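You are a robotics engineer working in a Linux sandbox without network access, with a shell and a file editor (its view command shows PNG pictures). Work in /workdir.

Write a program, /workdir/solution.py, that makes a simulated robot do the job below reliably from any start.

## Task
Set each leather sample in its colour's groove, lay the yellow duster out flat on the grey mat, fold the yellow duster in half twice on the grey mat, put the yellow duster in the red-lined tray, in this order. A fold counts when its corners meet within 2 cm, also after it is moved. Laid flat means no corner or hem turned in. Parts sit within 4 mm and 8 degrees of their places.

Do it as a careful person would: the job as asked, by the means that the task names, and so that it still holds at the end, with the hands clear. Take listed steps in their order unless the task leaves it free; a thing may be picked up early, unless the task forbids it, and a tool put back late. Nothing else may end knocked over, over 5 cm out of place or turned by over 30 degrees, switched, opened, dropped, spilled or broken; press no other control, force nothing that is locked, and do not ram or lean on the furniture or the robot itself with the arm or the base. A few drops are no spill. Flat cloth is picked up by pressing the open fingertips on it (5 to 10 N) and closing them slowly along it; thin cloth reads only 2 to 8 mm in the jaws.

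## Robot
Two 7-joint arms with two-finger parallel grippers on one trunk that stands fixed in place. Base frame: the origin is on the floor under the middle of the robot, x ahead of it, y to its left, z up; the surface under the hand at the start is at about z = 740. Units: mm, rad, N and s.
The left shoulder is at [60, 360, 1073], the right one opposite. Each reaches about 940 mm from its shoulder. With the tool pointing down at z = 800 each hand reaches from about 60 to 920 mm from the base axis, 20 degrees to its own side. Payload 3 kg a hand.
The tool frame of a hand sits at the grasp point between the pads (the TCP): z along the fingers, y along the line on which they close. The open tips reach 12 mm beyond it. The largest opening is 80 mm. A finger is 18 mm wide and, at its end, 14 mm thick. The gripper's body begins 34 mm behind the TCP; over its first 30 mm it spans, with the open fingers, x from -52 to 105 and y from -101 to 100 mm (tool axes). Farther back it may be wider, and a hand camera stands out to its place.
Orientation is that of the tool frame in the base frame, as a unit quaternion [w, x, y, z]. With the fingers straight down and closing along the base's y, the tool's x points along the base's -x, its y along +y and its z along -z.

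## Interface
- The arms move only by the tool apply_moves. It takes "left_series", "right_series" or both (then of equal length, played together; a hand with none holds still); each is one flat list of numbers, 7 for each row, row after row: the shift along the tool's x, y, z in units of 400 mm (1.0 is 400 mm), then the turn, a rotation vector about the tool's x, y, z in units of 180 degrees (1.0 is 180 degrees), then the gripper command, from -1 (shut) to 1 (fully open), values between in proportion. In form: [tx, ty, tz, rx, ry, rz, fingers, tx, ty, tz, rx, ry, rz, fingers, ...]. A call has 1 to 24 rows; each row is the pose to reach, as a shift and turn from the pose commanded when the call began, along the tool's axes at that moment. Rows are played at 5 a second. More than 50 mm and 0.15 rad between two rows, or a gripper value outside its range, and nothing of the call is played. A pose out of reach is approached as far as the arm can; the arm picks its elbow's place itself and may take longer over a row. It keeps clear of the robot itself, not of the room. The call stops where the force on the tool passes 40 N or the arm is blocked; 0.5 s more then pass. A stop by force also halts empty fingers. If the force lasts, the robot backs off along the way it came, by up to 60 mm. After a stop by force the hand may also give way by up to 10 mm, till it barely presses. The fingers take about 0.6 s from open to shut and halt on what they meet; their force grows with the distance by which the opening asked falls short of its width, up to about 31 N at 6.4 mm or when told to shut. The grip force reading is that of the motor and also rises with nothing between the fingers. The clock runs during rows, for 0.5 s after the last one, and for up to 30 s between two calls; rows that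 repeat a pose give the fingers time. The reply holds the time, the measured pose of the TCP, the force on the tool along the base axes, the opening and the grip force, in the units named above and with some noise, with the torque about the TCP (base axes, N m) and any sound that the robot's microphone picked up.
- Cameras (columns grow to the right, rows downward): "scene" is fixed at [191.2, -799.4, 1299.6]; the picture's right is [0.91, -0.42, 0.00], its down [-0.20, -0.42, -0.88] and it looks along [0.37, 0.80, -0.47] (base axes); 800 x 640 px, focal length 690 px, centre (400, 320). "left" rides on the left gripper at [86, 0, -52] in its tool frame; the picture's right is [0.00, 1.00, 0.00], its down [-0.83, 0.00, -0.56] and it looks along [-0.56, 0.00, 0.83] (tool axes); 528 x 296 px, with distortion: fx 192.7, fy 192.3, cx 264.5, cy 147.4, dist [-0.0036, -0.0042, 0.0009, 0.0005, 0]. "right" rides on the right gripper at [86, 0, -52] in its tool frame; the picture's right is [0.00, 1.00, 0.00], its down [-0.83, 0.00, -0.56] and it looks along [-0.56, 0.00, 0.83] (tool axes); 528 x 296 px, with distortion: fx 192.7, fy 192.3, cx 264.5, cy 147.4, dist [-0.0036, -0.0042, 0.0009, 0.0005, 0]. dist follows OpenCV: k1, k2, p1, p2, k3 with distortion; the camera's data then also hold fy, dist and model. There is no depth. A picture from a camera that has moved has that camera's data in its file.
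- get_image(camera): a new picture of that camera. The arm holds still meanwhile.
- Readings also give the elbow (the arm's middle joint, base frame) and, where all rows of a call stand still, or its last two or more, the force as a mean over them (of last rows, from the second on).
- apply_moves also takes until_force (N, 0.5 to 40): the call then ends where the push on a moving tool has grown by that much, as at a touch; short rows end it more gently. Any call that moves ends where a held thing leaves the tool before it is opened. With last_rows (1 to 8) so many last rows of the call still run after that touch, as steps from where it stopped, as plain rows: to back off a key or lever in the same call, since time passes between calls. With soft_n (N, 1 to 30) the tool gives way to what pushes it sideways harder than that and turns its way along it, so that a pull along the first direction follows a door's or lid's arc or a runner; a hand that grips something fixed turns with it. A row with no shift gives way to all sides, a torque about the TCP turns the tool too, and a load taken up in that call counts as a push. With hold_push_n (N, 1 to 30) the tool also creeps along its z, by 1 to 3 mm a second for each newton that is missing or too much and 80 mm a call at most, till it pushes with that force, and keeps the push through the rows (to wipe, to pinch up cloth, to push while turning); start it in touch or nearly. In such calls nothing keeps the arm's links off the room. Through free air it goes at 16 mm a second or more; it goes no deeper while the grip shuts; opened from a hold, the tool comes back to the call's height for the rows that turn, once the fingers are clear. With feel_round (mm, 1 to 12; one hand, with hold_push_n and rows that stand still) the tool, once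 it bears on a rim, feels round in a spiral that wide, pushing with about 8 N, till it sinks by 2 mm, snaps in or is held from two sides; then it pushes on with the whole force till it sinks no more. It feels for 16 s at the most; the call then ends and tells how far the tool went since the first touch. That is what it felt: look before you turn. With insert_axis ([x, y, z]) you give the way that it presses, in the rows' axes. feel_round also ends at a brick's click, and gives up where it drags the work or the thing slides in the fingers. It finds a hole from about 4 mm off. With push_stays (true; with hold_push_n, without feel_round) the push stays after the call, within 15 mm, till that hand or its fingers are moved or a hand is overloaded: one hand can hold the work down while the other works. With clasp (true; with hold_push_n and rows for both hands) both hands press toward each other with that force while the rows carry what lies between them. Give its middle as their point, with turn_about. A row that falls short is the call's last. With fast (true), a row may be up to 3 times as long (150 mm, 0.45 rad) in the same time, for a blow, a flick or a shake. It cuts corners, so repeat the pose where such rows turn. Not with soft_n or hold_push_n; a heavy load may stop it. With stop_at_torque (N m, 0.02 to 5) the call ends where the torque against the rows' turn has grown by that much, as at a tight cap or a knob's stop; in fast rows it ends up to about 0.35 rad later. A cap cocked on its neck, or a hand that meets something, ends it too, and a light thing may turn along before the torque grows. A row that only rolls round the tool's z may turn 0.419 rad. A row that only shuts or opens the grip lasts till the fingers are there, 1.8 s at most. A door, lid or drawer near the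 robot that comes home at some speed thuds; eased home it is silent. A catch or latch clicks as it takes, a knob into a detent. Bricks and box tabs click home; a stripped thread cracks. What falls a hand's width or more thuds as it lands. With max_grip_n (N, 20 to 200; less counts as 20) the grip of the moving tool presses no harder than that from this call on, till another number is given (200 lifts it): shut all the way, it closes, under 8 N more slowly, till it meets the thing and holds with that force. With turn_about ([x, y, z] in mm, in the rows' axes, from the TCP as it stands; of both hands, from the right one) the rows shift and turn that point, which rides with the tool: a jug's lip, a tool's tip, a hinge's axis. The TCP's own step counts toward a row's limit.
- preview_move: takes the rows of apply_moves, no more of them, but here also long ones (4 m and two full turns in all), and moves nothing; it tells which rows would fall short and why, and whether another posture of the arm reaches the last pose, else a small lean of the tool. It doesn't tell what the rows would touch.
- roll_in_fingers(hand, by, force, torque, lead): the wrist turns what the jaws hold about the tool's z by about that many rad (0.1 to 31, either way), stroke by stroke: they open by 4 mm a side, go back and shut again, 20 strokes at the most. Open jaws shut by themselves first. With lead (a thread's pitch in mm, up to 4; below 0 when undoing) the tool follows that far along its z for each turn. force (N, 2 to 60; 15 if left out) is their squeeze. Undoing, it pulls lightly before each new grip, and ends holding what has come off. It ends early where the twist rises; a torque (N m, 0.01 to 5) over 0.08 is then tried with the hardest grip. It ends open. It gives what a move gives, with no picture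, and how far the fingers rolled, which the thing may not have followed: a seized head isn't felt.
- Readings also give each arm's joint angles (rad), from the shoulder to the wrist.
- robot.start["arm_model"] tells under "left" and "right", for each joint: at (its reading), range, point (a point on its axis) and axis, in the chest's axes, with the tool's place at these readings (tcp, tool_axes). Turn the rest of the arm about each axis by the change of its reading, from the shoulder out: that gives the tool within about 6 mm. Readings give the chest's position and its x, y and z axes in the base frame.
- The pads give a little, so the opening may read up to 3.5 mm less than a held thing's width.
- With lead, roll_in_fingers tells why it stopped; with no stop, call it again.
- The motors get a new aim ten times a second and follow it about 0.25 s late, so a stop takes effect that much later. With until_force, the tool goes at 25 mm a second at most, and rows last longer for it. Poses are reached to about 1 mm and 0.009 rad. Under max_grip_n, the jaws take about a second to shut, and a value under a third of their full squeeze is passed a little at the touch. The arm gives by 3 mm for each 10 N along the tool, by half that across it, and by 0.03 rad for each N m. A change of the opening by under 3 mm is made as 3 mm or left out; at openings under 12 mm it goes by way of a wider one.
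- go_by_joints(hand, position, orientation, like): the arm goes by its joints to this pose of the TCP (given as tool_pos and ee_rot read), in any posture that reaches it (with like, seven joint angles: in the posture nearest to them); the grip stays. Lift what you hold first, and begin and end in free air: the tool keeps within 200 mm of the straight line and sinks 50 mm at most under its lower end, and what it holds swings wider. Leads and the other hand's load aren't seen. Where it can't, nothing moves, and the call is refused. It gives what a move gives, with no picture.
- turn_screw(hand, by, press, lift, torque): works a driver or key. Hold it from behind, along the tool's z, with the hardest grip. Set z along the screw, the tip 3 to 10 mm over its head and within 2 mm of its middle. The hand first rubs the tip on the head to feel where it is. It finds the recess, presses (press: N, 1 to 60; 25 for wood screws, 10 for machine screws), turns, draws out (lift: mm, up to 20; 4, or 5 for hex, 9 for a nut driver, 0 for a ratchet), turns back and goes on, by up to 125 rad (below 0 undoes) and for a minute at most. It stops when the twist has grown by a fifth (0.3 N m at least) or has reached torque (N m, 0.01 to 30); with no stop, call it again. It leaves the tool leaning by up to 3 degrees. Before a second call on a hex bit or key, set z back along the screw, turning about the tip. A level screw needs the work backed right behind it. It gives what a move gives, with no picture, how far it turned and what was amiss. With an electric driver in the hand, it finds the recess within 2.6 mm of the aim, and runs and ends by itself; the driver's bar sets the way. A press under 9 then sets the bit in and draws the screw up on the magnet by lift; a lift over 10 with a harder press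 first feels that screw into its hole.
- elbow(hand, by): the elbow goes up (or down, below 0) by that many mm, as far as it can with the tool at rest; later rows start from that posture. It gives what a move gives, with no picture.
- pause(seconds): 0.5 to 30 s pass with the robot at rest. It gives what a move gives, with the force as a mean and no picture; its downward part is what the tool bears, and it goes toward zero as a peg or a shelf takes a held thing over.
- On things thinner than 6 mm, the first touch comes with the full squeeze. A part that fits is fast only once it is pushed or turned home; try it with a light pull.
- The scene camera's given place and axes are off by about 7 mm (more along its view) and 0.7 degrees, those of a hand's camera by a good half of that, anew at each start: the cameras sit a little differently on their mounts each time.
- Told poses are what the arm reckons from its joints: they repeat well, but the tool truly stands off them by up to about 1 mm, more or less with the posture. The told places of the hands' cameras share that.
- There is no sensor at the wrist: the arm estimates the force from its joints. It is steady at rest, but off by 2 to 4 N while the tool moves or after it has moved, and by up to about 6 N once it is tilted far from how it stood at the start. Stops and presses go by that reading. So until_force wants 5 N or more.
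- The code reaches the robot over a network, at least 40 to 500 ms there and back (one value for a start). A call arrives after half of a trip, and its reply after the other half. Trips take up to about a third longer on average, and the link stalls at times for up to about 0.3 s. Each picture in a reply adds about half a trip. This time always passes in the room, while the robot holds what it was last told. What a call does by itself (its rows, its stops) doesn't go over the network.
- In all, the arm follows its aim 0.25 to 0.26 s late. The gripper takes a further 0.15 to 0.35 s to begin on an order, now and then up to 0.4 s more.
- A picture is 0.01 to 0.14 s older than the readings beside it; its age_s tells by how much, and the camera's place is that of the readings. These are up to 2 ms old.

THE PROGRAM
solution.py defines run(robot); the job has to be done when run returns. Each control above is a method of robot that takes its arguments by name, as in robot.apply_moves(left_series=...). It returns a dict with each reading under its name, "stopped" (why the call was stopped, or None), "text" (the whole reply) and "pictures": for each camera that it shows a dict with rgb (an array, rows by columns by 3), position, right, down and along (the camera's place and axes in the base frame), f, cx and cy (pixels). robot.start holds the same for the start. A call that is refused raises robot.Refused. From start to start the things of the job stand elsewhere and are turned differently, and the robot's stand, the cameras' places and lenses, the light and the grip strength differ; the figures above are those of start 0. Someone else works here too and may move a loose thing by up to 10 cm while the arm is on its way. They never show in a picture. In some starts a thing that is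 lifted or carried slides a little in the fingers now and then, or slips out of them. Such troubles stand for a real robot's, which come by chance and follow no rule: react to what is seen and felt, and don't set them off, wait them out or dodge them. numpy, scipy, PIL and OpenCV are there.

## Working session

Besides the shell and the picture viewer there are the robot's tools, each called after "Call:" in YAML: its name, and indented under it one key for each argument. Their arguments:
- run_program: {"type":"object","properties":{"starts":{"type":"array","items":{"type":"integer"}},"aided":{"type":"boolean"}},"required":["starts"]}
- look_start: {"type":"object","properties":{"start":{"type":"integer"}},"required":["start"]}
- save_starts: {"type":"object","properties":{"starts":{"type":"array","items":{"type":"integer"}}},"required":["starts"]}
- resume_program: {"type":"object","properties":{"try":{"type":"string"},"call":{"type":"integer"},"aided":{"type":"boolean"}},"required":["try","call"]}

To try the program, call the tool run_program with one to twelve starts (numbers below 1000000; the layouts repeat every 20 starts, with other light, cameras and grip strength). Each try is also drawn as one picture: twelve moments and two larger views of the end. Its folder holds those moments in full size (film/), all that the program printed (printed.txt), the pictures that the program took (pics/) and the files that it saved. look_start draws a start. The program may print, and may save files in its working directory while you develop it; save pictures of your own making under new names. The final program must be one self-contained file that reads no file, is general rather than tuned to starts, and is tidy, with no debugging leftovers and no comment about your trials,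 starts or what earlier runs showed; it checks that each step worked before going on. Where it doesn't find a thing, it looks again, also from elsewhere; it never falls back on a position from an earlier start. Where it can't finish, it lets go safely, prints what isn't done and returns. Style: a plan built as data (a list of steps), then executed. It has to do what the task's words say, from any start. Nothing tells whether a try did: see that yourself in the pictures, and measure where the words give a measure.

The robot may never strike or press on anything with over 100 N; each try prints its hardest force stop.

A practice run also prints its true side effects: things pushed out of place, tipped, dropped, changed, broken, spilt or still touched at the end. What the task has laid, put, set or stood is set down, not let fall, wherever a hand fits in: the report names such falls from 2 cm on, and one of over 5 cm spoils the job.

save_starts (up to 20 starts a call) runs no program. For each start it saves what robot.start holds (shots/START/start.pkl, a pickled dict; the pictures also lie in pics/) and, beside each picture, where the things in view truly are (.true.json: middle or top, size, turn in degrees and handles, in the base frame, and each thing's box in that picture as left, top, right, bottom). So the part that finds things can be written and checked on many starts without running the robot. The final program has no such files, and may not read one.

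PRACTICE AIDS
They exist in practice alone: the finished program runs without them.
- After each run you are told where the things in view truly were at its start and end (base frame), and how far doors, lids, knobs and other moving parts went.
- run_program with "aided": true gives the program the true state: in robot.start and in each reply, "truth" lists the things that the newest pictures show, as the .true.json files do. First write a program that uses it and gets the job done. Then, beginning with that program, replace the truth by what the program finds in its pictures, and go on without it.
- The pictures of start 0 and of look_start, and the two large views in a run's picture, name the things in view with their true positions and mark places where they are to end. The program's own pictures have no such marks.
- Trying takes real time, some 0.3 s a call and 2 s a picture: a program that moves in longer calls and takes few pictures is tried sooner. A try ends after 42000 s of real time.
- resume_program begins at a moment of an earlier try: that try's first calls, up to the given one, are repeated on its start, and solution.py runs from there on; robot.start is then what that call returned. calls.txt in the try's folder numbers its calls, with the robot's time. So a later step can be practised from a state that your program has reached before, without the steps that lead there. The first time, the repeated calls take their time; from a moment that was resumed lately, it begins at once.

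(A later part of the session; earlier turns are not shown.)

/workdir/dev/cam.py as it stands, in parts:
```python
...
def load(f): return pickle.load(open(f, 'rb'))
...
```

```bash
cd /workdir/src; cat samples.py
```

```text
# ---------------------------------------------------------------- the samples

Hold = namedtuple("Hold", "pose drop")     # a held sample's pose in the hand's level frame; its underside below the TCP


class Sorter:
    """Sets the samples in their grooves, with the right hand."""

    HAND = "right"
    SEARCH_SPOTS = ((-70, -290), (140, -290), (130, -60), (-70, -60), (140, -480), (-70, -480), (30, 120))
    BITE = 4.0          # the fingertips' height over a held sample's underside
    CARRY = 62.0        # the TCP's height over the table while a sample is carried
    OPENING = 16.0
    USUAL_LEAN, MOST_LEAN = 12, 20

    def __init__(self, site):
        self.site, self.arms = site, site.arms
        self.board = None
        self.dots = None
        self.loose = []     # where loose samples were last seen
        self.vain = []      # where a close look has shown no sample
        self.stray = None   # the pose of a sample that lies on top of the board
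        self.filled = set()
        self.pressed = set()    # the filled grooves whose samples have been felt to lie deep enough
        self.sure = False   # whether the board has been checked since a sample was last handled

    @property
    def empty(self):
        return [number for number in range(len(GROOVE_APEXES)) if number not in self.filled]

    def look_from(self, pose):
        self.site.travel(self.HAND, pose, self.CARRY)
        return self.arms.look(self.HAND)

    def hand_yaw(self, sample_yaw):
        """The hand's yaw for taking a sample, such that the wrist is at ease when it is over the grooves."""
        at_board = 30 + wrap(self.board.pose[2] + 60, 180)
        return yaw_facing(self.HAND, heading(at_board + sample_yaw - self.board.pose[2]))

    # ---- the board

    def view_board(self, board):
        """Looks down on the board at its supposed pose. Returns the view, or None if the board isn't there."""
        view = self.look_from(vantage(at(board.pose, board.top), 210, 30 + wrap(board.pose[2] + 60, 180)))
        rough = spot_board(view, self.site.table, board.pose)
        if rough is None or length((rough.pose - board.pose)[:2]) > 30:
            return None
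        board = board._replace(pose=rough.pose)
        if self.empty:
            board = fit_board(view, board, self.empty, 1.5 * len(self.empty))
        if board is None:
            return None
        self.board, self.site.board = board, board.pose
        return view

    def find_board(self):
        """Finds the board, where it was last seen or by looking round, and returns a view of it from above."""
        view = self.board and self.view_board(self.board)
        for spot in self.SEARCH_SPOTS:
            if view is None:
                rough = spot_board(self.look_from(vantage(self.site.point(*spot), 340, 0)), self.site.table)
                view = rough and self.view_board(rough)
        if view is None:
            raise Hitch("the grooved board is not found")
        return view

    def check_board(self):
        """Reads the dots' colours, and sees which grooves hold their samples and whether one lies on the wood."""
        view = self.find_board()
        if self.dots is None:
            self.dots = self.board.dot_tones(view)
        for number, (dot, contents) in enumerate(zip(self.dots, self.board.groove_tones(view))):
            if tone_gap(dot, GROOVE_TONE) > 0.3:
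                there = np.all(tone_gap(contents, dot) < tone_gap(contents, GROOVE_TONE))
                self.filled = self.filled | {number} if there else self.filled - {number}
        self.stray = spot_stray(view, self.board)
        if self.stray is not None:
            self.filled -= {number for number in self.filled
                            if length((self.board.groove(number)[0] - self.stray)[:2]) < 12}
        self.pressed &= self.filled
        self.sure = True
        print('check', sorted(self.filled), 'stray %.2f' % spot_stray.info)  #DBG

    def seated(self, count):
        return self.sure and self.stray is None and len(self.pressed) >= count

    # ---- finding a sample

    def is_loose(self, sample):
        off_board = square_distance(local(sample.pose, self.board.pose), BOARD_HALF_SIZE) > 3
        least = 0.6 if on_mat(sample.pose, self.site.mat) < 0 else 0.75
        return off_board and sample.quality > least and min(faded_gap(sample.tone, dot) for dot in self.dots) < 0.25

    def find_samples(self):
        """Looks round till as many loose samples are seen as there are empty grooves."""
        site, seen = self.site, []
        for count, spot in enumerate(self.SEARCH_SPOTS, 1):
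            view = self.look_from(vantage(site.point(*spot), 340, 0))
            if site.leaflet is None:
                site.leaflet = spot_leaflet(view, site.mat, site.table)
            seen += [sample for sample in spot_samples(view, site.mat, site.table, view.eye, 640)
                     if self.is_loose(sample) and all(length((sample.pose - pose)[:2]) > 25 for pose in self.vain)]
            seen.sort(key=lambda sample: -sample.quality)
            seen = [one for i, one in enumerate(seen)
                    if all(length((one.pose - other.pose)[:2]) > 15 for other in seen[:i])]
            if len(seen) >= len(self.empty) and count > 1:
                break
        self.loose = [sample.pose for sample in seen[:len(self.empty)]]
        print('seen', len(seen), count, site.leaflet)  #DBG
        if not self.loose:
            self.vain = []
            raise Hitch("no loose sample is found")

    def room(self, grasp):
        """How far the hand would stay from the leaflet at this grasp; none if the wrist can't turn that far."""
        return self.site.clearance(grasp.pos, grasp.turn) if -100 < grasp.turn[0] < 195 else -math.inf

    def close_look(self, pose):
        """Measures the sample last seen at the pose, from straight over it. Returns it and its groove's number."""
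        site = self.site
        for _ in range(3):
            yaw = 45 + wrap(pose[2] + 45, 180)
            if -100 < self.hand_yaw(pose[2]) < 195:
                yaw = self.hand_yaw(pose[2])
            over = site.clear_of_leaflet(at(pose[:2] + 12 * heading(yaw), site.table + 85))
            view = self.look_from(To(over, (yaw, 0, 0), self.OPENING))
            sample = fit_sample(view, pose, site.mat, site.table)
            if not (sample and self.is_loose(sample)):
                near = filter(self.is_loose, spot_samples(view, site.mat, site.table, pose, 360))
                sample = min(near, key=lambda sample: length((sample.pose - pose)[:2]), default=None)
            if sample is None:
                break
            pose, change = sample.pose, sample.pose - pose
            if length(change[:2]) < 12 and abs(wrap(change[2])) < 12:
                self.loose = [other for other in self.loose if length((other - pose)[:2]) > 15]
                return pose, int(np.argmin(tone_gap(sample.tone, self.dots)))
        self.vain.append(pose)
        raise Hitch("a sample is not where it was seen")

    def rake(self, pose):
        """Draws a sample a little away from the leaflet with the shut fingertips, but never against the mat's edge."""
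        site, arms, hand = self.site, self.arms, self.HAND
        spine = placed(arc_points(np.linspace(-1, 1, 44) * SAMPLE_HALF_LENGTH), pose)
        back = -heading(site.leaflet[2])
        pull = min(12 - self.room(self.roomiest_grasp(pose, self.USUAL_LEAN)), 28)
        while pull > 4 and on_mat(spine + pull * back, site.mat).min() < 12:
            pull -= 2
        if pull <= 4:
            return False
        spine = local(spine, site.leaflet)
        hooks = [vec(spine[np.abs(spine[:, 1] - y) < 17, 0].max() + 14, y) for y in spine[:, 1]]
        hook = min(hooks, key=lambda hook: 10 * max(hook[0] + 7, 0) + abs(hook[1] - spine[:, 1].mean()))
        hook[0] = min(hook[0], -9)
        turn = (site.leaflet[2], -11, 0)
        start = at(placed(hook, site.leaflet), site.table + 4) - TIP * attitude(turn)[:, 2]
        site.travel(hand, To(start + (0, 0, 16), turn, 0), self.CARRY)
        arms.go(hand, To(start), step=3, until_force=6)
        arms.go(hand, To(arms.pos(hand) + at((pull + 2) * back, 0)), step=4, until_force=12)
        print('rake', hook, pull, arms.pos(hand) - start)  #DBG
        arms.go(hand, To(arms.pos(hand) - at(2 * back, -20)))
        return True

    def fetch(self, pose):
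        """Moves a sample that can't be taken as its groove needs it to the mat. Returns where to look for it."""
        if self.room(self.roomiest_grasp(pose, self.USUAL_LEAN)) < 2 and self.rake(pose):
            return pose
        grasps = [self.roomiest_grasp(pose, lean) for lean in range(self.MOST_LEAN + 1)]
        grasp = next((grasp for grasp in grasps if self.room(grasp) > 2), grasps[-1])
        if self.room(grasp) < -5:
            raise Hitch("a sample lies too close to the leaflet")
        print('fetch', grasp.turn, self.room(grasp), end=' ')  #DBG
        self.take(grasp)
        yaw = 30 if abs(wrap(grasp.turn[0] - self.hand_yaw(pose[2]))) < 90 else -60
        return np.r_[self.set_on_mat((yaw, grasp.turn[1], 0)), pose[2] + yaw - grasp.turn[0]]

    def next_sample(self):
        """The pose of a loose sample that the upright hand can take, and its groove's number."""
        if not self.loose:
            self.find_samples()
        self.loose.sort(key=lambda pose: (min(self.room(self.grasp(pose)), 15), -length((pose - self.board.pose)[:2])))
        pose = self.loose.pop()
        for _ in range(6):
            pose, number = self.close_look(pose)
            if self.room(self.grasp(pose)) > 6:
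                return pose, number
            pose = self.fetch(pose)
        raise Hitch("a sample can't be brought into the open")

    # ---- picking up

    def grasp(self, pose):
        site = self.site
        height = ground_under(pose, site.mat, site.table) + self.BITE + TIP
        return To(at(pose, height), (self.hand_yaw(pose[2]), 0, 0), self.OPENING)

    def roomiest_grasp(self, pose, lean):
        """The better of the two grasps of a sample with the hand leaning away from the leaflet."""
        site, grasps = self.site, []
        away = vec(-1, 0) if site.leaflet is None else -heading(site.leaflet[2])
        shoulder = at(pose, ground_under(pose, site.mat, site.table) + 0.75 * SAMPLE_HEIGHT)
        for offset in (90, -90):
            turn = leaning((yaw_facing(self.HAND, heading(pose[2] + offset)), 0, 0), away, lean)
            axes = attitude(turn)
            tips = shoulder + np.array([(x, y, 0) for x in (-9, 9) for y in (-18, 18)]) @ axes.T
            ground = site.table + MAT_THICKNESS * (on_mat(tips, site.mat) < 2)
            depth = min(np.min(tips[:, 2] - ground) - 0.4, 0.75 * SAMPLE_HEIGHT - self.BITE)
            grasps.append(To(shoulder + (depth - TIP) * axes[:, 2], turn, 13))
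        return max(grasps, key=lambda grasp: min(self.room(grasp), 20) - abs(grasp.turn[0] - 45) / 100)

    def take(self, grasp):
        """Lowers the open fingers to the grasp, or as far as they go, shuts them and lifts what they hold."""
        site, arms, hand = self.site, self.arms, self.HAND
        above = grasp.pos - 14 * attitude(grasp.turn)[:, 2]
        site.travel(hand, grasp._replace(pos=above), self.CARRY)
        arms.go(hand, grasp, step=4, until_force=7)
        short = arms.pos(hand)[2] - grasp.pos[2]
        self.sure = False
        arms.go(hand, To(grip=4), To(grip=0))
        print('took %.1f' % short, arms.width(hand), end=' ')  #DBG
        if not 1.5 < arms.width(hand) < 12:
            raise Hitch("the fingers did not close on the sample")
        lifted = at(above, site.table + self.CARRY)
        arms.go(hand, To(above), To(lifted), To(site.clear_of_leaflet(lifted)), step=20)
        return short

    def pick(self, pose):
        """Takes a sample by its middle, and measures how it sits in the fingers."""
        site, arms, hand = self.site, self.arms, self.HAND
        grasp = self.grasp(pose)
        drop = TIP + self.BITE + self.take(grasp)
        frame = np.r_[arms.pos(hand)[:2], arms.turn(hand)[0]]

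        def posed(change):
            yaw = frame[2] + wrap(pose[2] - grasp.turn[0]) + math.degrees(change[0] / ARC_RADIUS)
            grip = frame[:2] + change[1] * leftward(heading(frame[2]))
            return np.r_[grip - placed(arc_points(change[0]), vec(0, 0, yaw)), yaw]

        seen = fit_outline(arms.look(hand), site.mat, site.table, arms.pos(hand)[2] - drop, posed, 2)
        held = seen.pose if seen and seen.quality > 0.6 else posed(np.zeros(2))
        # A shift of a millimetre or two may as well be the picture's error; a larger one is a slip.
        held -= (held - posed(np.zeros(2))) * np.clip((4 - length((held - frame)[:2])) / 4, 0, 0.45)
        hold = Hold(np.r_[local(held, frame), held[2] - frame[2]], drop)
        print('hold', hold.pose.round(1), '%.1f' % drop, seen and round(seen.quality, 2), end=' ')  #DBG
        return hold

    def take_off_board(self, pose):
        """Moves a sample that lies badly on the board to the mat, where it can be taken properly."""
        turn = (45 + wrap(pose[2] + 45, 180), 0, 0)
        self.take(To(at(pose, self.board.top + TIP + 1.5), turn, 14))
        self.loose.append(np.r_[self.set_on_mat(turn), pose[2]])

    # ---- setting down

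    def over_groove(self, number, hold, height, aside=0.0):
        """The hand's pose that has the held sample's underside at that height over the top of its groove."""
        groove, top = self.board.groove(number)
        yaw = yaw_facing(self.HAND, heading(groove[2] - hold.pose[2]))
        spot = placed(vec(aside, 0), groove) - placed(hold.pose[:2], vec(0, 0, yaw))
        return To(at(spot, top + height + hold.drop), (yaw, 0, 0))

    def aim(self, number, hold):
        """Holds the sample beside its groove and measures the board from there; False if the board has moved."""
        view = self.look_from(self.over_groove(number, hold, 14, aside=11))
        rough = spot_board(view, self.site.table, self.board.pose)
        board = rough and np.array_equal(rough.pose, self.board.pose) and fit_board(view, self.board, self.empty, 1.0)
        print('aim %.2f' % spot_board.info, board and (board.pose - self.board.pose).round(1), *fit_board.info, end=' ')  #DBG
        self.board = board or self.board
        return bool(board)

    def insert(self, number, hold):
        arms, hand = self.arms, self.HAND
        if not self.aim(number, hold):
            self.find_board()
            self.aim(number, hold)
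        home = self.over_groove(number, hold, TIP + 1.2 - hold.drop)
        arms.go(hand, self.over_groove(number, hold, 8), self.over_groove(number, hold, 3))
        arms.go(hand, home, step=2, until_force=5)
        print('short %.1f' % (arms.pos(hand)[2] - home.pos[2]), 'w', arms.width(hand), end=' ')  #DBG
        if arms.pos(hand)[2] > home.pos[2] + 2.2 or arms.width(hand) < 1.5:
            raise Hitch("the sample did not go into its groove")
        self.release()
        self.filled.add(number)

    def release(self):
        here = self.arms.pos(self.HAND)
        self.arms.go(self.HAND, To(here + (0, 0, 0.5), grip=12), To(here + (0, 0, 20)))

    def set_on_mat(self, turn):
        """Sets the held sample on a free spot of the mat, and returns that spot."""
        site, arms, hand = self.site, self.arms, self.HAND
        spots = [site.point(x, y) for x in (60, 0, 120) for y in (-60, 0, 60)]
        others = self.loose + [self.board.pose]
        spot = max(spots, key=lambda spot: min(min(length(spot[:2] - other[:2]) for other in others), 170))
        site.travel(hand, To(spot + (0, 0, TIP + 16), turn), self.CARRY)
        arms.go(hand, To(spot + (0, 0, TIP + 2)), step=2, until_force=5)
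        self.release()
        return spot[:2]

    def let_go(self):
        """Sets down on the mat whatever the hand holds, and leaves the hand open in free air."""
        site, arms, hand = self.site, self.arms, self.HAND
        if arms.grip[hand] < 8 and 1.5 < arms.width(hand) < 14:
            self.set_on_mat((arms.turn(hand)[0], 0, 0))
            self.loose = []
        here = arms.pos(hand)
        arms.go(hand, To(at(here, max(here[2], site.table + self.CARRY)), grip=self.OPENING))

    def press_home(self, number):
        """Presses on both ends of a sample in its groove. Tells whether it then lies at its proper depth."""
        site, arms, hand = self.site, self.arms, self.HAND
        groove, top = self.board.groove(number)
        spot, turn = placed(vec(4.5, 0), groove), (45 + wrap(groove[2] - 45, 180), 0, 0)
        level = top + SAMPLE_HEIGHT - GROOVE_DEPTH + TIP
        site.travel(hand, To(at(spot, level + 10), turn, 50), BOARD_HEIGHT + 28)
        for _ in range(2):
            felt = arms.touch(hand, spot, turn, level - 2.5, level + 8)
            print('%.1f' % (felt[2] - level), end=' ')  #DBG
            if felt[2] < level + 2.8:
                break
            shifts = [placed(vec(x, y), vec(0, 0, groove[2])) for x, y in ((0, 2), (0, -2), (1.5, 0), (-1.5, 0), (0, 0))]
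            arms.go(hand, *(To(felt + at(shift, -1)) for shift in shifts), To(at(spot, level + 10)), step=2)
            self.sure = False
        arms.go(hand, To(at(spot, level + 12)))
        return felt[2] < level + 2.8

    def set_next(self):
        """Sets one more sample in its groove, and checks it by touch and by sight."""
        if not self.sure:
            self.check_board()
        if self.stray is not None:
            self.take_off_board(self.stray)
        elif self.empty and self.filled == self.pressed:
            pose, number = self.next_sample()
            print(NAMES[number][:3], 't %.0f' % self.arms.reading['time_s'], end=' ')  #DBG
            self.filled.discard(number)
            self.pressed.discard(number)
            self.insert(number, self.pick(pose))
        for number in self.filled - self.pressed:
            if self.press_home(number):
                self.pressed.add(number)
            else:
                self.take_off_board(self.board.groove(number)[0])
        self.check_board()
```

```bash
cd /workdir/src; cat sight.py board.py
```

```text
# ---------------------------------------------------------------- seeing: common tools

class Plan:
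    """A square top view of the level z, resampled from a picture; rows run along x and columns along y."""

    def __init__(self, view, middle, size, z, scale):
        self.scale = scale
        steps = np.arange(-size / 2, size / 2, scale)
        self.origin = np.asarray(middle[:2], float) + steps[0]
        self.xy = np.stack(np.meshgrid(middle[0] + steps, middle[1] + steps, indexing="ij"), -1)
        pixels = view.project(np.dstack([self.xy, np.full(self.xy.shape[:2], z)]))
        self.seen = view.shows(pixels)
        self.rgb = view.colours(pixels)

    def point(self, cell):
        return self.origin + np.asarray(cell, float) * self.scale

    def sample(self, image, points):
        cells = (np.asarray(points, float)[..., :2] - self.origin) / self.scale
        return ndimage.map_coordinates(np.asarray(image, np.float32), np.moveaxis(cells, -1, 0), order=1)

    def stencil(self, shape, yaw, reach):
        """The function shape, of points in a thing's own frame, as a filter kernel for that yaw."""
        steps = np.arange(-round(reach / self.scale), round(reach / self.scale) + 1) * self.scale
        grid = np.stack(np.meshgrid(steps, steps, indexing="ij"), -1)
        return shape(local(grid, vec(0, 0, yaw))).astype(np.float32)

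    def match(self, image, shape, reach, yaws):
        """For each cell, the best response of the image to the shape and the yaw that gives it."""
        image = np.asarray(image, np.float32)
        best, best_yaw = np.full(image.shape, -np.inf, np.float32), np.zeros(image.shape)
        for yaw in yaws:
            response = cv2.filter2D(image, -1, self.stencil(shape, yaw, reach), borderType=cv2.BORDER_CONSTANT)
            best_yaw[response > best] = yaw
            best = np.maximum(best, response)
        return best, best_yaw

    def peak(self, response, yaws):
        cell = np.unravel_index(np.argmax(response), response.shape)
        return np.r_[self.point(cell), yaws[cell]], float(response[cell])


def tones(rgb):
    """Logarithmic colours: lightness, red over green, and yellow over blue."""
    r, g, b = np.moveaxis(np.log(np.asarray(rgb, np.float32) + 8), -1, 0)
    return np.stack([(r + g + b) / 3, r - g, (r + g) / 2 - b], -1)


def softened(misfits):
    """Residuals for a least-squares fit that pays little heed to outliers."""
    return np.sign(misfits) * np.sqrt(np.log1p(misfits ** 2))


def share(mask):
    return mask / max(mask.sum(), 1)


def square_distance(points, half):
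    """Signed distance from a rectangle's outline, positive outside."""
    return np.max(np.abs(points) - half, axis=-1)


def square_outline(side, count, margin):
    """Points along a square's sides and the outward normal at each."""
    along = np.linspace(margin - side / 2, side / 2 - margin, count)
    normals = np.repeat([heading(angle) for angle in (0, 90, 180, 270)], count, axis=0)
    return normals * side / 2 + np.tile(along, 4)[:, None] * normals[:, ::-1] * (-1, 1), normals


def dark_edges(view, points, normals, reach, accept):
    """Finds the pixel near each point where the picture turns most from dark to light along the normal.

    accept judges the tones of the dark and the light side. Returns the indices of the points that have such an
    edge within reach (mm), and the edges' pixels.
    """
    start = view.project(points)
    across = view.project(points + np.c_[normals, np.zeros(len(normals))]) - start
    along = view.project(points + np.c_[-normals[:, 1], normals[:, 0], np.zeros(len(normals))]) - start
    along /= np.linalg.norm(along, axis=1, keepdims=True) + 1e-9
    across -= along * (across * along).sum(1, keepdims=True)
    density = np.linalg.norm(across, axis=1, keepdims=True) + 1e-9
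    across = across / density

    def strip(offsets):
        pixels = start[:, None] + offsets[..., None] * across[:, None]
        return pixels, sum(view.colours(pixels + k * along[:, None]) for k in (-1, 0, 1)) / 3

    offsets = np.linspace(-1, 1, 41) * (reach * np.minimum(density, 4) + 0.5)
    rise = (strip(offsets + 1.0)[1] - strip(offsets - 1.0)[1]).mean(-1)
    offset = np.take_along_axis(offsets, rise.argmax(1)[:, None], 1)
    for _ in range(2):
        pixels, colours = strip(offset + np.linspace(-2.5, 2.5, 11))
        dark, light = colours[:, :2].mean(1), colours[:, -2:].mean(1)
        filled = (colours.mean(-1) - dark.mean(-1)[:, None]) / np.maximum((light - dark).mean(-1), 1)[:, None]
        offset = offset + 2.75 * (1 - 2 * np.clip(filled, 0, 1).mean(1, keepdims=True))
    good = np.flatnonzero(view.shows(pixels).all(1) & accept(tones(dark), tones(light)))
    return good, (start + offset * across)[good]


# ---------------------------------------------------------------- the mat, and the cameras' mounts

MAT_SIDE = 390.0
MAT_THICKNESS = 2.0


def on_mat(points, mat):
    """Signed distance from the mat's outline, negative on the mat."""
    return square_distance(local(points, mat), MAT_SIDE / 2)


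def spot_mat(view, z):
    """The rough pose of the mat, a grey square darker than what lies round it, or None."""
    plan = Plan(view, view.eye, 1400, z, 5.0)
    tone = tones(plan.rgb)
    table = np.median(tone[plan.seen & (tone[..., 0] >= np.percentile(tone[plan.seen, 0], 80))], axis=0)
    light, red, yellow = np.moveaxis(tone - table, -1, 0)
    grey = (light < -0.4) & (light > -1.45) & (np.abs(red + 0.06) < 0.12) & (np.abs(yellow + 0.17) < 0.2)
    evidence = plan.seen * (grey * 1.0 - (light > -0.3))

    def shape(points):
        distance = square_distance(points, MAT_SIDE / 2)
        return share((distance < 0) & (distance > -40)) - share((distance > 0) & (distance < 18))

    pose, score = plan.peak(*plan.match(evidence, shape, 0.75 * MAT_SIDE, range(-45, 45, 3)))
    return pose if score > 0.9 else None


def mat_to_table(dark, light):
    return (light[:, 0] - dark[:, 0] > 0.45) & (light[:, 1] - dark[:, 1] < 0.14) & (light[:, 2] - dark[:, 2] < 0.32)


def grey_gain(view, mat, z):
    """The gains of red, green and blue that make the mat neutral grey."""
    plan = Plan(view, mat, MAT_SIDE / 2, z, 4.0)
    grey = np.median(plan.rgb[plan.seen], axis=0) / view.gain
    return grey.mean() / grey


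def calibrate(views, mat, z):
    """Fits the mat's pose and the camera's mount to the mat's edges in one hand's pictures."""
    outline, normals = square_outline(MAT_SIDE, 40, 14)
    # The unknowns: the mat's pose, the bloom of light edges in pixels, the mount, and a small slip of each view.
    known = np.r_[mat, 0.0, np.zeros(6 + 3 * len(views))]
    spread = np.r_[30, 30, 5, 0.3, 4, 4, 6, 0.5, 0.5, 0.5, np.full(3 * len(views), 0.4)]
    guess = known.copy()

    def corrected(guess, number):
        slip = np.r_[guess[10 + 3 * number:13 + 3 * number], 0, 0, 0]
        return View(views[number].picture, guess[4:10] + slip, views[number].gain)

    def misfit(guess, edges, noise):
        parts = []
        for number, index, pixels, levels in edges:
            view = corrected(guess, number)
            points = view.on_level(pixels, levels[:, None])
            beyond = (local(points, guess[:3]) * normals[index]).sum(1) - MAT_SIDE / 2
            parts.append(beyond * view.focal[0] / np.linalg.norm(points - view.eye, axis=1) - guess[3])
        return np.r_[softened(np.concatenate(parts) / noise), (guess - known) / spread]

    for reach, noise in ((24, 3.0), (14, 1.5), (7, 0.7), (3, 0.3), (2, 0.3)):
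        edges = []
        for number in range(len(views)):
            view = corrected(guess, number)
            levels = z - MAT_THICKNESS * (normals @ local(view.eye, guess[:3]) > MAT_SIDE / 2)
            index, pixels = dark_edges(view, np.c_[placed(outline, guess[:3]), levels],
                                       placed(normals, vec(0, 0, guess[2])), reach, mat_to_table)
            if len(index):
                edges.append((number, index, pixels, levels[index]))
        if sum(len(edge[1]) for edge in edges) < 20 * len(views):
            raise Hitch("the mat's edges are not seen well enough")
        fit = optimize.least_squares(misfit, guess, x_scale=spread, args=(edges, noise), max_nfev=12)
        guess = fit.x
    if np.median(np.abs(fit.fun)) > 1.0:
        raise Hitch("the pictures of the mat disagree")
    calibrate.info = (guess[3], np.median(np.abs(fit.fun)) * 0.3, [len(e[1]) for e in edges], np.abs(guess[10:]).max())  #DBG
    return guess[:3], guess[4:10]


# ---------------------------------------------------------------- seeing: board, samples and leaflet

# A sample and its groove are arcs. In their own frame the apex is the origin and the ends curve toward +x.
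ARC_RADIUS = 110.0
SAMPLE_HALF_LENGTH, SAMPLE_HALF_WIDTH, SAMPLE_HEIGHT = 43.0, 3.0, 10.0
GROOVE_HALF_SPAN, GROOVE_HALF_WIDTH, GROOVE_DEPTH = 44.5, 3.9, 5.0
GROOVE_APEXES = -78.5 + 25.0 * np.arange(7)
DOT_FROM_APEX = vec(7.5, -53.5)
BOARD_HALF_SIZE = vec(98, 64)
BOARD_HEIGHT = 13.0
LEAFLET_HALF_WIDTH, LEAFLET_SLOPE = 210.0, 0.73
TABLE_TONE, GROOVE_TONE = vec(-0.3, 0.06, 0.18), vec(-1.1, 0.05, 0.09)


def arc_points(along):
    angle = np.asarray(along, float) / ARC_RADIUS
    return ARC_RADIUS * np.stack([1 - np.cos(angle), np.sin(angle)], -1)


def arc_distance(points, half_width=SAMPLE_HALF_WIDTH):
    """Signed distance from a sample's footprint, positive outside."""
    x, y = ARC_RADIUS - points[..., 0], points[..., 1]
    return np.maximum(np.abs(np.hypot(x, y) - ARC_RADIUS) - half_width,
                      np.abs(np.arctan2(y, x)) * ARC_RADIUS - SAMPLE_HALF_LENGTH)


class Board(namedtuple("Board", "pose top slope")):
    """The board's pose, and the height and slopes (along its own axes) of its top."""

    def points(self, own):
        own = np.asarray(own, float)
        return np.concatenate([placed(own, self.pose), (self.top + own @ self.slope)[..., None]], -1)

    def groove(self, number):
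        """The pose of a groove's apex, and the height of the board's top there."""
        x, y, z = self.points(vec(GROOVE_APEXES[number], 0))
        return vec(x, y, self.pose[2]), z

    def patch_tones(self, view, patch, height=0.0):
        """The mean colour at these points, given from a groove's apex, for each groove."""
        pixels = view.project(self.points([patch + (x, 0) for x in GROOVE_APEXES]) + (0, 0, height))
        return tones(view.colours(pixels).mean(1)) - (view.white(), 0, 0)

    def dot_tones(self, view):
        return self.patch_tones(view, DOT_FROM_APEX + [(x, y) for x in (-2.5, 0, 2.5) for y in (-2.5, 0, 2.5)])

    def groove_tones(self, view):
        """The colour of what lies in each groove, at both ends and in the middle."""
        return np.stack([self.patch_tones(view, arc_points(np.arange(-8, 9) + along), 3) for along in (-30, 0, 30)], 1)


def spot_board(view, table, near=None):
    """The rough pose of the board, by its grooves in the wood, or None; near is kept unless it fits clearly worse."""
    top = table + BOARD_HEIGHT
    plan = Plan(view, view.eye, 800, top, 2.5) if near is None else Plan(view, near, 520, top, 2.0)
    light, red, yellow = np.moveaxis(tones(plan.rgb), -1, 0)
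    wood = (light > view.white() - 0.65) & (red > 0.12) & (red < 0.36) & (yellow > 0.32) & (yellow < 0.72)

    def shape(points):
        outside = square_distance(points, BOARD_HALF_SIZE)
        groove = np.min([arc_distance(points - (x, 0), GROOVE_HALF_WIDTH) for x in GROOVE_APEXES], axis=0)
        return (share((outside < 0) & (groove > 1)) - 1.2 * share(groove < -0.5)
                - 0.5 * share((outside > 8) & (outside < 24)))

    yaws = range(0, 360, 3) if near is None else near[2] + np.arange(-45, 46, 3)
    response, yaws = plan.match(plan.seen * (2.0 * wood - 1), shape, 150, yaws)
    pose, score = plan.peak(response, yaws)
    spot_board.info = score  #DBG
    if near is not None and plan.sample(response, [near])[0] > score - 0.3:
        pose = near
    return Board(pose, top, np.zeros(2)) if score > (1.6 if near is None else 0.7) else None


def groove_outline(number):
    """Points along a groove's rim, in the board's frame, and the normals toward the wood."""
    along = np.linspace(-40, 40, 21)
    radial = np.stack([-np.cos(along / ARC_RADIUS), np.sin(along / ARC_RADIUS)], -1)
    ends = [(ARC_RADIUS - math.sqrt(ARC_RADIUS ** 2 - GROOVE_HALF_SPAN ** 2) + x, y * GROOVE_HALF_SPAN)
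            for y in (1, -1) for x in (-1.5, 0, 1.5)]
    points = np.r_[arc_points(along) + GROOVE_HALF_WIDTH * radial, arc_points(along) - GROOVE_HALF_WIDTH * radial, ends]
    return points + (GROOVE_APEXES[number], 0), np.r_[radial, -radial, [(0, 1)] * 3, [(0, -1)] * 3]


def fit_board(view, board, grooves, doubt):
    """Refines the board's pose on the rims of these empty grooves, or returns None if they are not there.

    doubt is how far (mm) the given pose may be off.
    """
    points, normals = (np.concatenate(part) for part in zip(*map(groove_outline, grooves)))
    known = np.r_[board.pose, board.top, board.slope]
    spread = doubt * vec(1, 1, 0.4, 0.3, 0.003, 0.003)
    guess = known.copy()

    def posed(guess):
        return Board(guess[:3], guess[3], guess[4:])

    def misfit(guess, index, pixels, noise):
        rim = posed(guess).points(points[index])
        beyond = ((local(view.on_level(pixels, rim[:, 2:]), guess[:3]) - points[index]) * normals[index]).sum(1)
        return np.r_[softened(beyond / noise), (guess - known) / spread]

    for reach, noise in ((4, 1.0), (2, 0.4), (1, 0.25)):
        rim = posed(guess).points(points)
        index, pixels = dark_edges(view, rim, placed(normals, vec(0, 0, guess[2])), reach, groove_to_wood)
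        if len(index) < 12:
            return None
        fit = optimize.least_squares(misfit, guess, x_scale=spread, args=(index, pixels, noise))
        guess = fit.x
    agreeing = np.sum(np.abs(fit.fun[:len(index)]) < 1.2)
    fit_board.info = (agreeing, view.shows(view.project(rim)).sum())  #DBG
    return posed(guess) if agreeing >= max(12, 0.45 * view.shows(view.project(rim)).sum()) else None


def groove_to_wood(dark, light):
    return (light[:, 0] - dark[:, 0] > 0.3) & (light[:, 2] > 0.25)


Sample = namedtuple("Sample", "pose tone quality")


def oddness(tone, ground, shadow=0.45):
    """How far colours differ from the ground's, other than by a shadow that deep."""
    change = tone - ground
    light = np.maximum(change[..., 0] - 0.1, 0) + np.maximum(-change[..., 0] - shadow, 0)
    return np.sqrt((0.5 * light) ** 2 + change[..., 1] ** 2 + change[..., 2] ** 2)


def sample_shape(points):
    distance = arc_distance(points)
    return share(distance < -1) - share((distance > 6) & (distance < 12))


def spot_stray(view, board):
    """The pose of a sample that lies on the board's wood, or None."""
    plan = Plan(view, board.pose, 300, board.top + 3, 1.0)
    own = local(plan.xy, board.pose)
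    groove = np.min([arc_distance(own - (x, 0), GROOVE_HALF_WIDTH) for x in GROOVE_APEXES], axis=0)
    wood = plan.seen & (square_distance(own, (BOARD_HALF_SIZE[0] - 3, GROOVE_HALF_SPAN)) < 0) & (groove > 2.5)
    if not wood.any():
        return None
    tone = tones(plan.rgb)
    odd = wood * np.clip((oddness(tone, np.median(tone[wood], axis=0)) - 0.08) / 0.1, 0, 1)
    pose, score = plan.peak(*plan.match(odd, sample_shape, 60, range(0, 360, 4)))
    spot_stray.info = score  #DBG
    return pose if score > 0.2 else None


def spot_samples(view, mat, table, middle, size):
    """All that looks like a sample standing on the table or the mat, in a square of that size."""
    plan = Plan(view, middle, size, table + SAMPLE_HEIGHT / 2, 1.5)
    ground = tones(cv2.medianBlur(np.clip(plan.rgb, 0, 255).astype(np.uint8), 25))
    odd = np.clip((oddness(tones(cv2.GaussianBlur(plan.rgb, (0, 0), 0.7)), ground) - 0.03) / 0.09, 0, 1)
    plain = plan.seen & (np.abs(ground[..., 1] - 0.03) < 0.11) & (np.abs(ground[..., 2] - 0.1) < 0.21)
    plain &= ground[..., 0] > view.white() - 1.5

    response, yaws = plan.match(odd * plain, sample_shape, 60, range(0, 360, 6))
    found = []
    for _ in range(14):
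        pose, score = plan.peak(response, yaws)
        if score < 0.35:
            break
        response[arc_distance(local(plan.xy, pose)) < 14] = 0
        flipped = np.r_[placed(vec(6, 0), pose), pose[2] + 180]
        fits = [fit for fit in (fit_sample(view, start, mat, table) for start in (pose, flipped)) if fit]
        if fits:
            found.append(max(fits, key=lambda fit: fit.quality))
    return found


def ground_under(pose, mat, table):
    """The level of a standing sample's underside at its apex."""
    return table + MAT_THICKNESS * np.mean(on_mat(placed(arc_points([-40, 0, 0, 40]), pose), mat) < 0)


def fit_sample(view, pose, mat, table):
    """Fits a sample that stands on the table or the mat, starting from the pose; None if none is wholly in view."""
    foot = ground_under(pose, mat, table)
    spine = placed(arc_points([-SAMPLE_HALF_LENGTH, 0, SAMPLE_HALF_LENGTH]), pose)
    if not view.shows(view.project(np.c_[spine, np.full(3, foot + SAMPLE_HEIGHT / 2)])).all():
        return None
    return fit_outline(view, mat, table, foot, lambda change: pose + change, 3)


def fit_outline(view, mat, table, foot, posed, count):
    """Fits an upright sample whose underside is at the level foot and whose pose is posed(count numbers near zero)."""
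    middle, change = foot + SAMPLE_HEIGHT / 2, np.zeros(count)
    pose = posed(change)
    grain = np.clip(length(at(pose, foot) - view.eye) / view.focal[0], 0.5, 1.5)
    plan = Plan(view, pose, 130, middle, grain)
    near = plan.seen & (arc_distance(local(plan.xy, pose)) < 14)

    def hits(z):
        return view.eye[:2] + (plan.xy[near] - view.eye[:2]) * (view.eye[2] - z) / (view.eye[2] - middle)

    edge = on_mat(hits(table + MAT_THICKNESS), mat)
    near[near] = np.abs(edge) > 3
    dark, tone = edge[np.abs(edge) > 3] < 0, tones(plan.rgb)[near]
    slices = [(hits(middle + SAMPLE_HEIGHT / 2 * h), SAMPLE_HALF_WIDTH * math.sqrt(1 - h * h))
              for h in (-0.85, -0.45, 0, 0.45, 0.85)]

    def outside(pose):
        return np.min([arc_distance(local(points, pose), half_width) for points, half_width in slices], axis=0)

    def misfit(change, cover):
        return 0.5 - 0.5 * np.tanh(outside(posed(change)) / grain) - cover

    for _ in range(3):
        distance = outside(pose)
        core = distance < -1.2
        if core.sum() < 20:
            return None
        own, cover, white = np.median(tone[core], axis=0), np.zeros(len(tone)), view.white()
        for part, darkness, most in ((dark, 1.0, 2.0 if foot < table + 10 else 0.4), (~dark, 0.0, 0.4)):
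            if np.sum(part & (distance > 5)) > 10:
                ground = np.median(tone[part & (distance > 5)], axis=0)
                shadow = 0.45 if own[0] < ground[0] - 0.3 else 1.2
                cover[part] = oddness(tone[part], ground, shadow) / np.clip(oddness(own, ground), 0.11, most)
                white = max(white, ground[0] + darkness)
        fit = optimize.least_squares(misfit, change, args=(np.clip((cover - 0.3) / 0.5, 0, 1),), max_nfev=15)
        change, pose = fit.x, posed(fit.x)
    distance = outside(pose)
    quality = 1 - np.sum(fit.fun[distance < 6] ** 2) / max(np.sum(distance < 0), 1)
    return Sample(pose, own - (white, 0, 0), quality) if quality > 0.3 else None


def tone_gap(one, other):
    return np.linalg.norm((one - other) * (0.5, 1, 1), axis=-1)


def faded_gap(tone, true):
    """As tone_gap, for a thin thing seen from afar, whose colour is mixed with the table's."""
    return min(tone_gap(tone, TABLE_TONE + part * (true - TABLE_TONE)) for part in (0.65, 0.8, 0.95, 1.1))


def spot_leaflet(view, mat, table):
    """The pose of the middle of the leaflet's foot, beyond the mat's middle, with +x into the leaflet; or None."""
    plan = Plan(view, view.eye, 800, table, 2.0)
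    light, red, yellow = np.moveaxis(tones(plan.rgb), -1, 0)
    pale = plan.seen & (light > view.white() - 0.7) & (red < 0.12) & (yellow > 0.08) & (yellow < 0.27)
    pale &= local(plan.xy, mat)[..., 0] > 100
    paper = light - 4 * yellow
    step = (np.roll(paper, -2, 0) - np.roll(paper, 2, 0)) * (np.roll(pale, -2, 0) & np.roll(pale, 2, 0))

    def shape(points):
        return share(square_distance(points, vec(2, LEAFLET_HALF_WIDTH)) < 0)

    pose, score = plan.peak(*plan.match(np.clip(step, -0.4, 0.4), shape, LEAFLET_HALF_WIDTH, np.arange(-30, 30, 0.5)))
    spot_leaflet.info = score  #DBG
    return pose if score > 0.27 else None
```

```bash
cd /workdir; ls; ls shots | head -30; ls shots/0/pics; python3 - <<'E'
import json,glob
print(open(glob.glob('shots/0/pics/*scene*.true.json')[0]).read()[:3000])
E
```

```text
__pycache__
dev
pics
runs
shots
solution.py
src
start0
v
0
1
10
11
12
13
14
15
16
17
18
19
2
3
4
5
6
7
8
9
000_left.json
000_left.png
000_left.true.json
000_right.json
000_right.png
000_right.true.json
000_scene.json
000_scene.png
000_scene.true.json
{"time_s": 0.0, "things": [{"name": "grooved sample board", "centre": [410.0, -253.0, 746.0], "size": [196.0, 128.0, 13.0], "yaw": -92.0, "tilt": 0, "foot_top_z": [740.0, 753.0], "box": [304, 446, 473, 601]}, {"name": "tan leather sample", "centre": [680.0, -247.0, 745.0], "size": [14.0, 86.0, 10.0], "yaw": -104.0, "tilt": 0, "foot_top_z": [740.0, 750.0], "box": [543, 443, 608, 459]}, {"name": "black leather sample", "centre": [544.0, -278.0, 745.0], "size": [14.0, 86.0, 10.0], "yaw": -98.0, "tilt": 0, "foot_top_z": [740.0, 750.0], "box": [461, 487, 531, 509]}, {"name": "red leather sample", "centre": [678.0, -319.0, 745.0], "size": [14.0, 86.0, 10.0], "yaw": 60.0, "tilt": 0, "foot_top_z": [740.0, 750.0],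 "box": [573, 476, 648, 492]}, {"name": "teal leather sample", "centre": [543.0, -163.0, 745.0], "size": [14.0, 86.0, 10.0], "yaw": -90.0, "tilt": 0, "foot_top_z": [740.0, 750.0], "box": [420, 430, 480, 454]}, {"name": "brown studded leather sample", "centre": [561.0, -335.0, 745.0], "size": [14.0, 86.0, 10.0], "yaw": -89.0, "tilt": 0, "foot_top_z": [740.0, 750.0], "box": [504, 509, 571, 542]}, {"name": "silver glitter leather sample", "centre": [559.0, -234.0, 745.0], "size": [14.0, 86.0, 10.0], "yaw": -80.0, "tilt": 0, "foot_top_z": [740.0, 750.0], "box": [460, 455, 516, 488]}, {"name": "pink glitter leather sample", "centre": [698.0, -171.0, 746.0], "size": [14.0, 86.0, 10.0], "yaw": 162.0, "tilt": 7, "foot_top_z": [739.0, 753.0], "box": [538, 393, 561, 436]}, {"name": "yellow duster", "centre": [708.0, 388.0, 757.0], "corners": [[576.0, 340.0, 755.0], [794.0, 338.0, 748.0], [816.0, 420.0, 741.0], [640.0, 451.0, 753.0]], "top_z": 804.0, "own_corners": [[816.0, 420.0, 741.0], [794.0, 338.0, 748.0], [585.0, 387.0, 741.0], [716.0, 471.0, 742.0]], "lies_open": 0.27, "box": [337, 230, 444, 286]}, {"name": "grey mat", "top": [517.0, 60.0, 742.0], "size": [390.0, 390.0], "yaw": 90.0}, {"name": "cloth tray", "top": [435.0, 366.0, 744.0], "size": [190.0, 190.0], "yaw": -92.0}, {"name": "sample leaflet", "centre": [863.0, -224.0, 873.0], "size": [420.0, 193.0, 265.0], "yaw": -92.0, "tilt": 0, "foot_top_z": [740.0, 1005.0], "box": [532, 181, 800, 529]}, {"name": "red-lined tray", "centre": [435.0, 366.0, 752.0], "size": [200.0, 200.0, 24.0], "yaw": -92.0, "tilt": 0, "foot_top_z": [740.0, 764.0], "box": [201, 259, 332, 330]}, {"name": "blue-lined tray", "centre": [682.0, -505.0, 750.0], "size": [160.0, 110.0, 20.0], "yaw": -90.0, "tilt": 0, "foot_top_z": [740.0, 760.0], "box": [640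, 521, 800, 640]}, {"name": "folded teal t-shirt", "centre": [473.0, -502.0, 771.0], "size": [215.0, 244.0, 21.0], "yaw": -89.0, "tilt": 0, "foot_top_z": [759.0, 783.0], "box": [399, 550, 679, 640]}]}
```

```bash
cd /workdir; cat > dev/lay.py <<'E'
import json,glob,numpy as np,cv2,math
def rot(a):
    a=math.radians(a); return np.array([[math.cos(a),-math.sin(a)],[math.sin(a),math.cos(a)]])
tiles=[]
for s in range(20):
    th={t['name']:t for t in json.load(open(f'shots/{s}/pics/000_scene.true.json'))['things']}
    m=th['grey mat']; my=(m['yaw']+45)%90-45; mc=np.array(m['top'][:2])
    im=np.full((300,400,3),255,np.uint8)
    def P(p):
        q=(np.array(p)-mc)@rot(my); return np.stack([200-q[...,1]/2.6,160-q[...,0]/2.6],-1).round().astype(np.int32)
    def rect(c,sz,yaw): return np.array([(1,1),(1,-1),(-1,-1),(-1,1)])*np.array(sz[:2])/2@rot(yaw).T+c[:2]
    cv2.polylines(im,[P(rect(mc,(390,390),my))],True,(100,100,100))
    out=f'{s} mat {mc} {my}'
    for n,col in (('grooved sample board',(0,100,200)),('red-lined tray',(0,0,255)),('sample leaflet',(200,0,0)),('folded teal t-shirt',(150,150,0))):
        if n in th:
            t=th[n]; r=rect(np.array(t['centre']),t['size'],t['yaw']); cv2.polylines(im,[P(r)],True,col,2)
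            q=(r-mc)@rot(my)
            if n[0]=='g': out+=f' board {q[np.argsort(-q[:,1])[:2]].round().tolist()}'
            if n[0]=='r': out+=f' tray {q[np.argsort(q[:,1])[:2]].round().tolist()}'
    cv2.polylines(im,[P(th['yellow duster']['corners'] and np.array(th['yellow duster']['corners'])[:,:2])],True,(0,200,200))
    cv2.putText(im,str(s),(5,20),0,0.7,(0,0,0),2); tiles.append(im); print(out)
cv2.imwrite('v/t.png',np.vstack([np.hstack(tiles[i:i+4]) for i in range(0,20,4)]))
E
python3 dev/lay.py
```

```text
0 mat [517.  60.] 0.0 board [[-168.0, -213.0], [-40.0, -217.0]] tray [[14.0, 203.0], [-185.0, 210.0]]
1 mat [567.  60.] 0.0 board [[-70.0, -221.0], [-198.0, -221.0]] tray [[3.0, 230.0], [-197.0, 230.0]]
2 mat [517.  10.] 0.0 board [[-174.0, -145.0], [-47.0, -165.0]] tray [[14.0, 198.0], [-185.0, 205.0]]
3 mat [567.  10.] 0.0 board [[-50.0, -211.0], [-178.0, -220.0]] tray [[-179.0, 206.0], [20.0, 213.0]]
4 mat [ 517. -140.] 0.0 board [[-55.0, -213.0], [-183.0, -219.0]] tray [[18.0, 223.0], [-182.0, 223.0]]
5 mat [567.  10.] 0.0 board [[-180.0, -118.0], [-53.0, -138.0]] tray [[-177.0, 198.0], [22.0, 205.0]]
6 mat [467. -90.] 0.0 board [[-76.0, -119.0], [-202.0, -142.0]] tray [[18.0, 194.0], [-182.0, 198.0]]
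7 mat [467.  10.] 0.0 board [[-33.0, -220.0], [-161.0, -220.0]] tray [[8.0, 222.0], [-192.0, 226.0]]
8 mat [617.  10.] 0.0 board [[-76.0, -97.0], [-197.0, -138.0]] tray [[13.0, 227.0], [-187.0, 231.0]]
9 mat [467.  10.] 0.0 board [[-64.0, -214.0], [-192.0, -214.0]] tray [[18.0, 196.0], [-182.0, 200.0]]
10 mat [467.  10.] 0.0 board [[-33.0, -212.0], [-161.0, -214.0]] tray [[1.0, 215.0], [-199.0, 215.0]]
11 mat [517. -40.] 0.0 board [[-183.0, -215.0], [-55.0, -221.0]] tray [[1.0, 231.0], [-199.0, 231.0]]
12 mat [467.  60.] 0.0 board [[-76.0, -99.0], [-199.0, -136.0]] tray [[-187.0, 213.0], [13.0, 227.0]]
13 mat [467. -40.] 0.0 board [[-153.0, -129.0], [-30.0, -162.0]] tray [[-5.0, 206.0], [-205.0, 220.0]]
14 mat [567. -90.] 0.0 board [[-73.0, -214.0], [-201.0, -223.0]] tray [[9.0, 197.0], [-191.0, 201.0]]
15 mat [567. -90.] 0.0 board [[-145.0, -217.0], [-17.0, -221.0]] tray [[13.0, 233.0], [-187.0, 233.0]]
16 mat [567. -40.] 0.0 board [[-179.0, -202.0], [-52.0, -222.0]] tray [[-4.0, 207.0], [-202.0, 231.0]]
17 mat [567.  10.] 0.0 board [[-83.0, -104.0], [-204.0, -145.0]] tray [[-177.0, 209.0], [22.0, 226.0]]
18 mat [567. -40.] 0.0 board [[-56.0, -214.0], [-184.0, -214.0]] tray [[-188.0, 225.0], [12.0, 229.0]]
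19 mat [517.  60.] 0.0 board [[-140.0, -204.0], [-13.0, -222.0]] tray [[22.0, 210.0], [-178.0, 210.0]]
```

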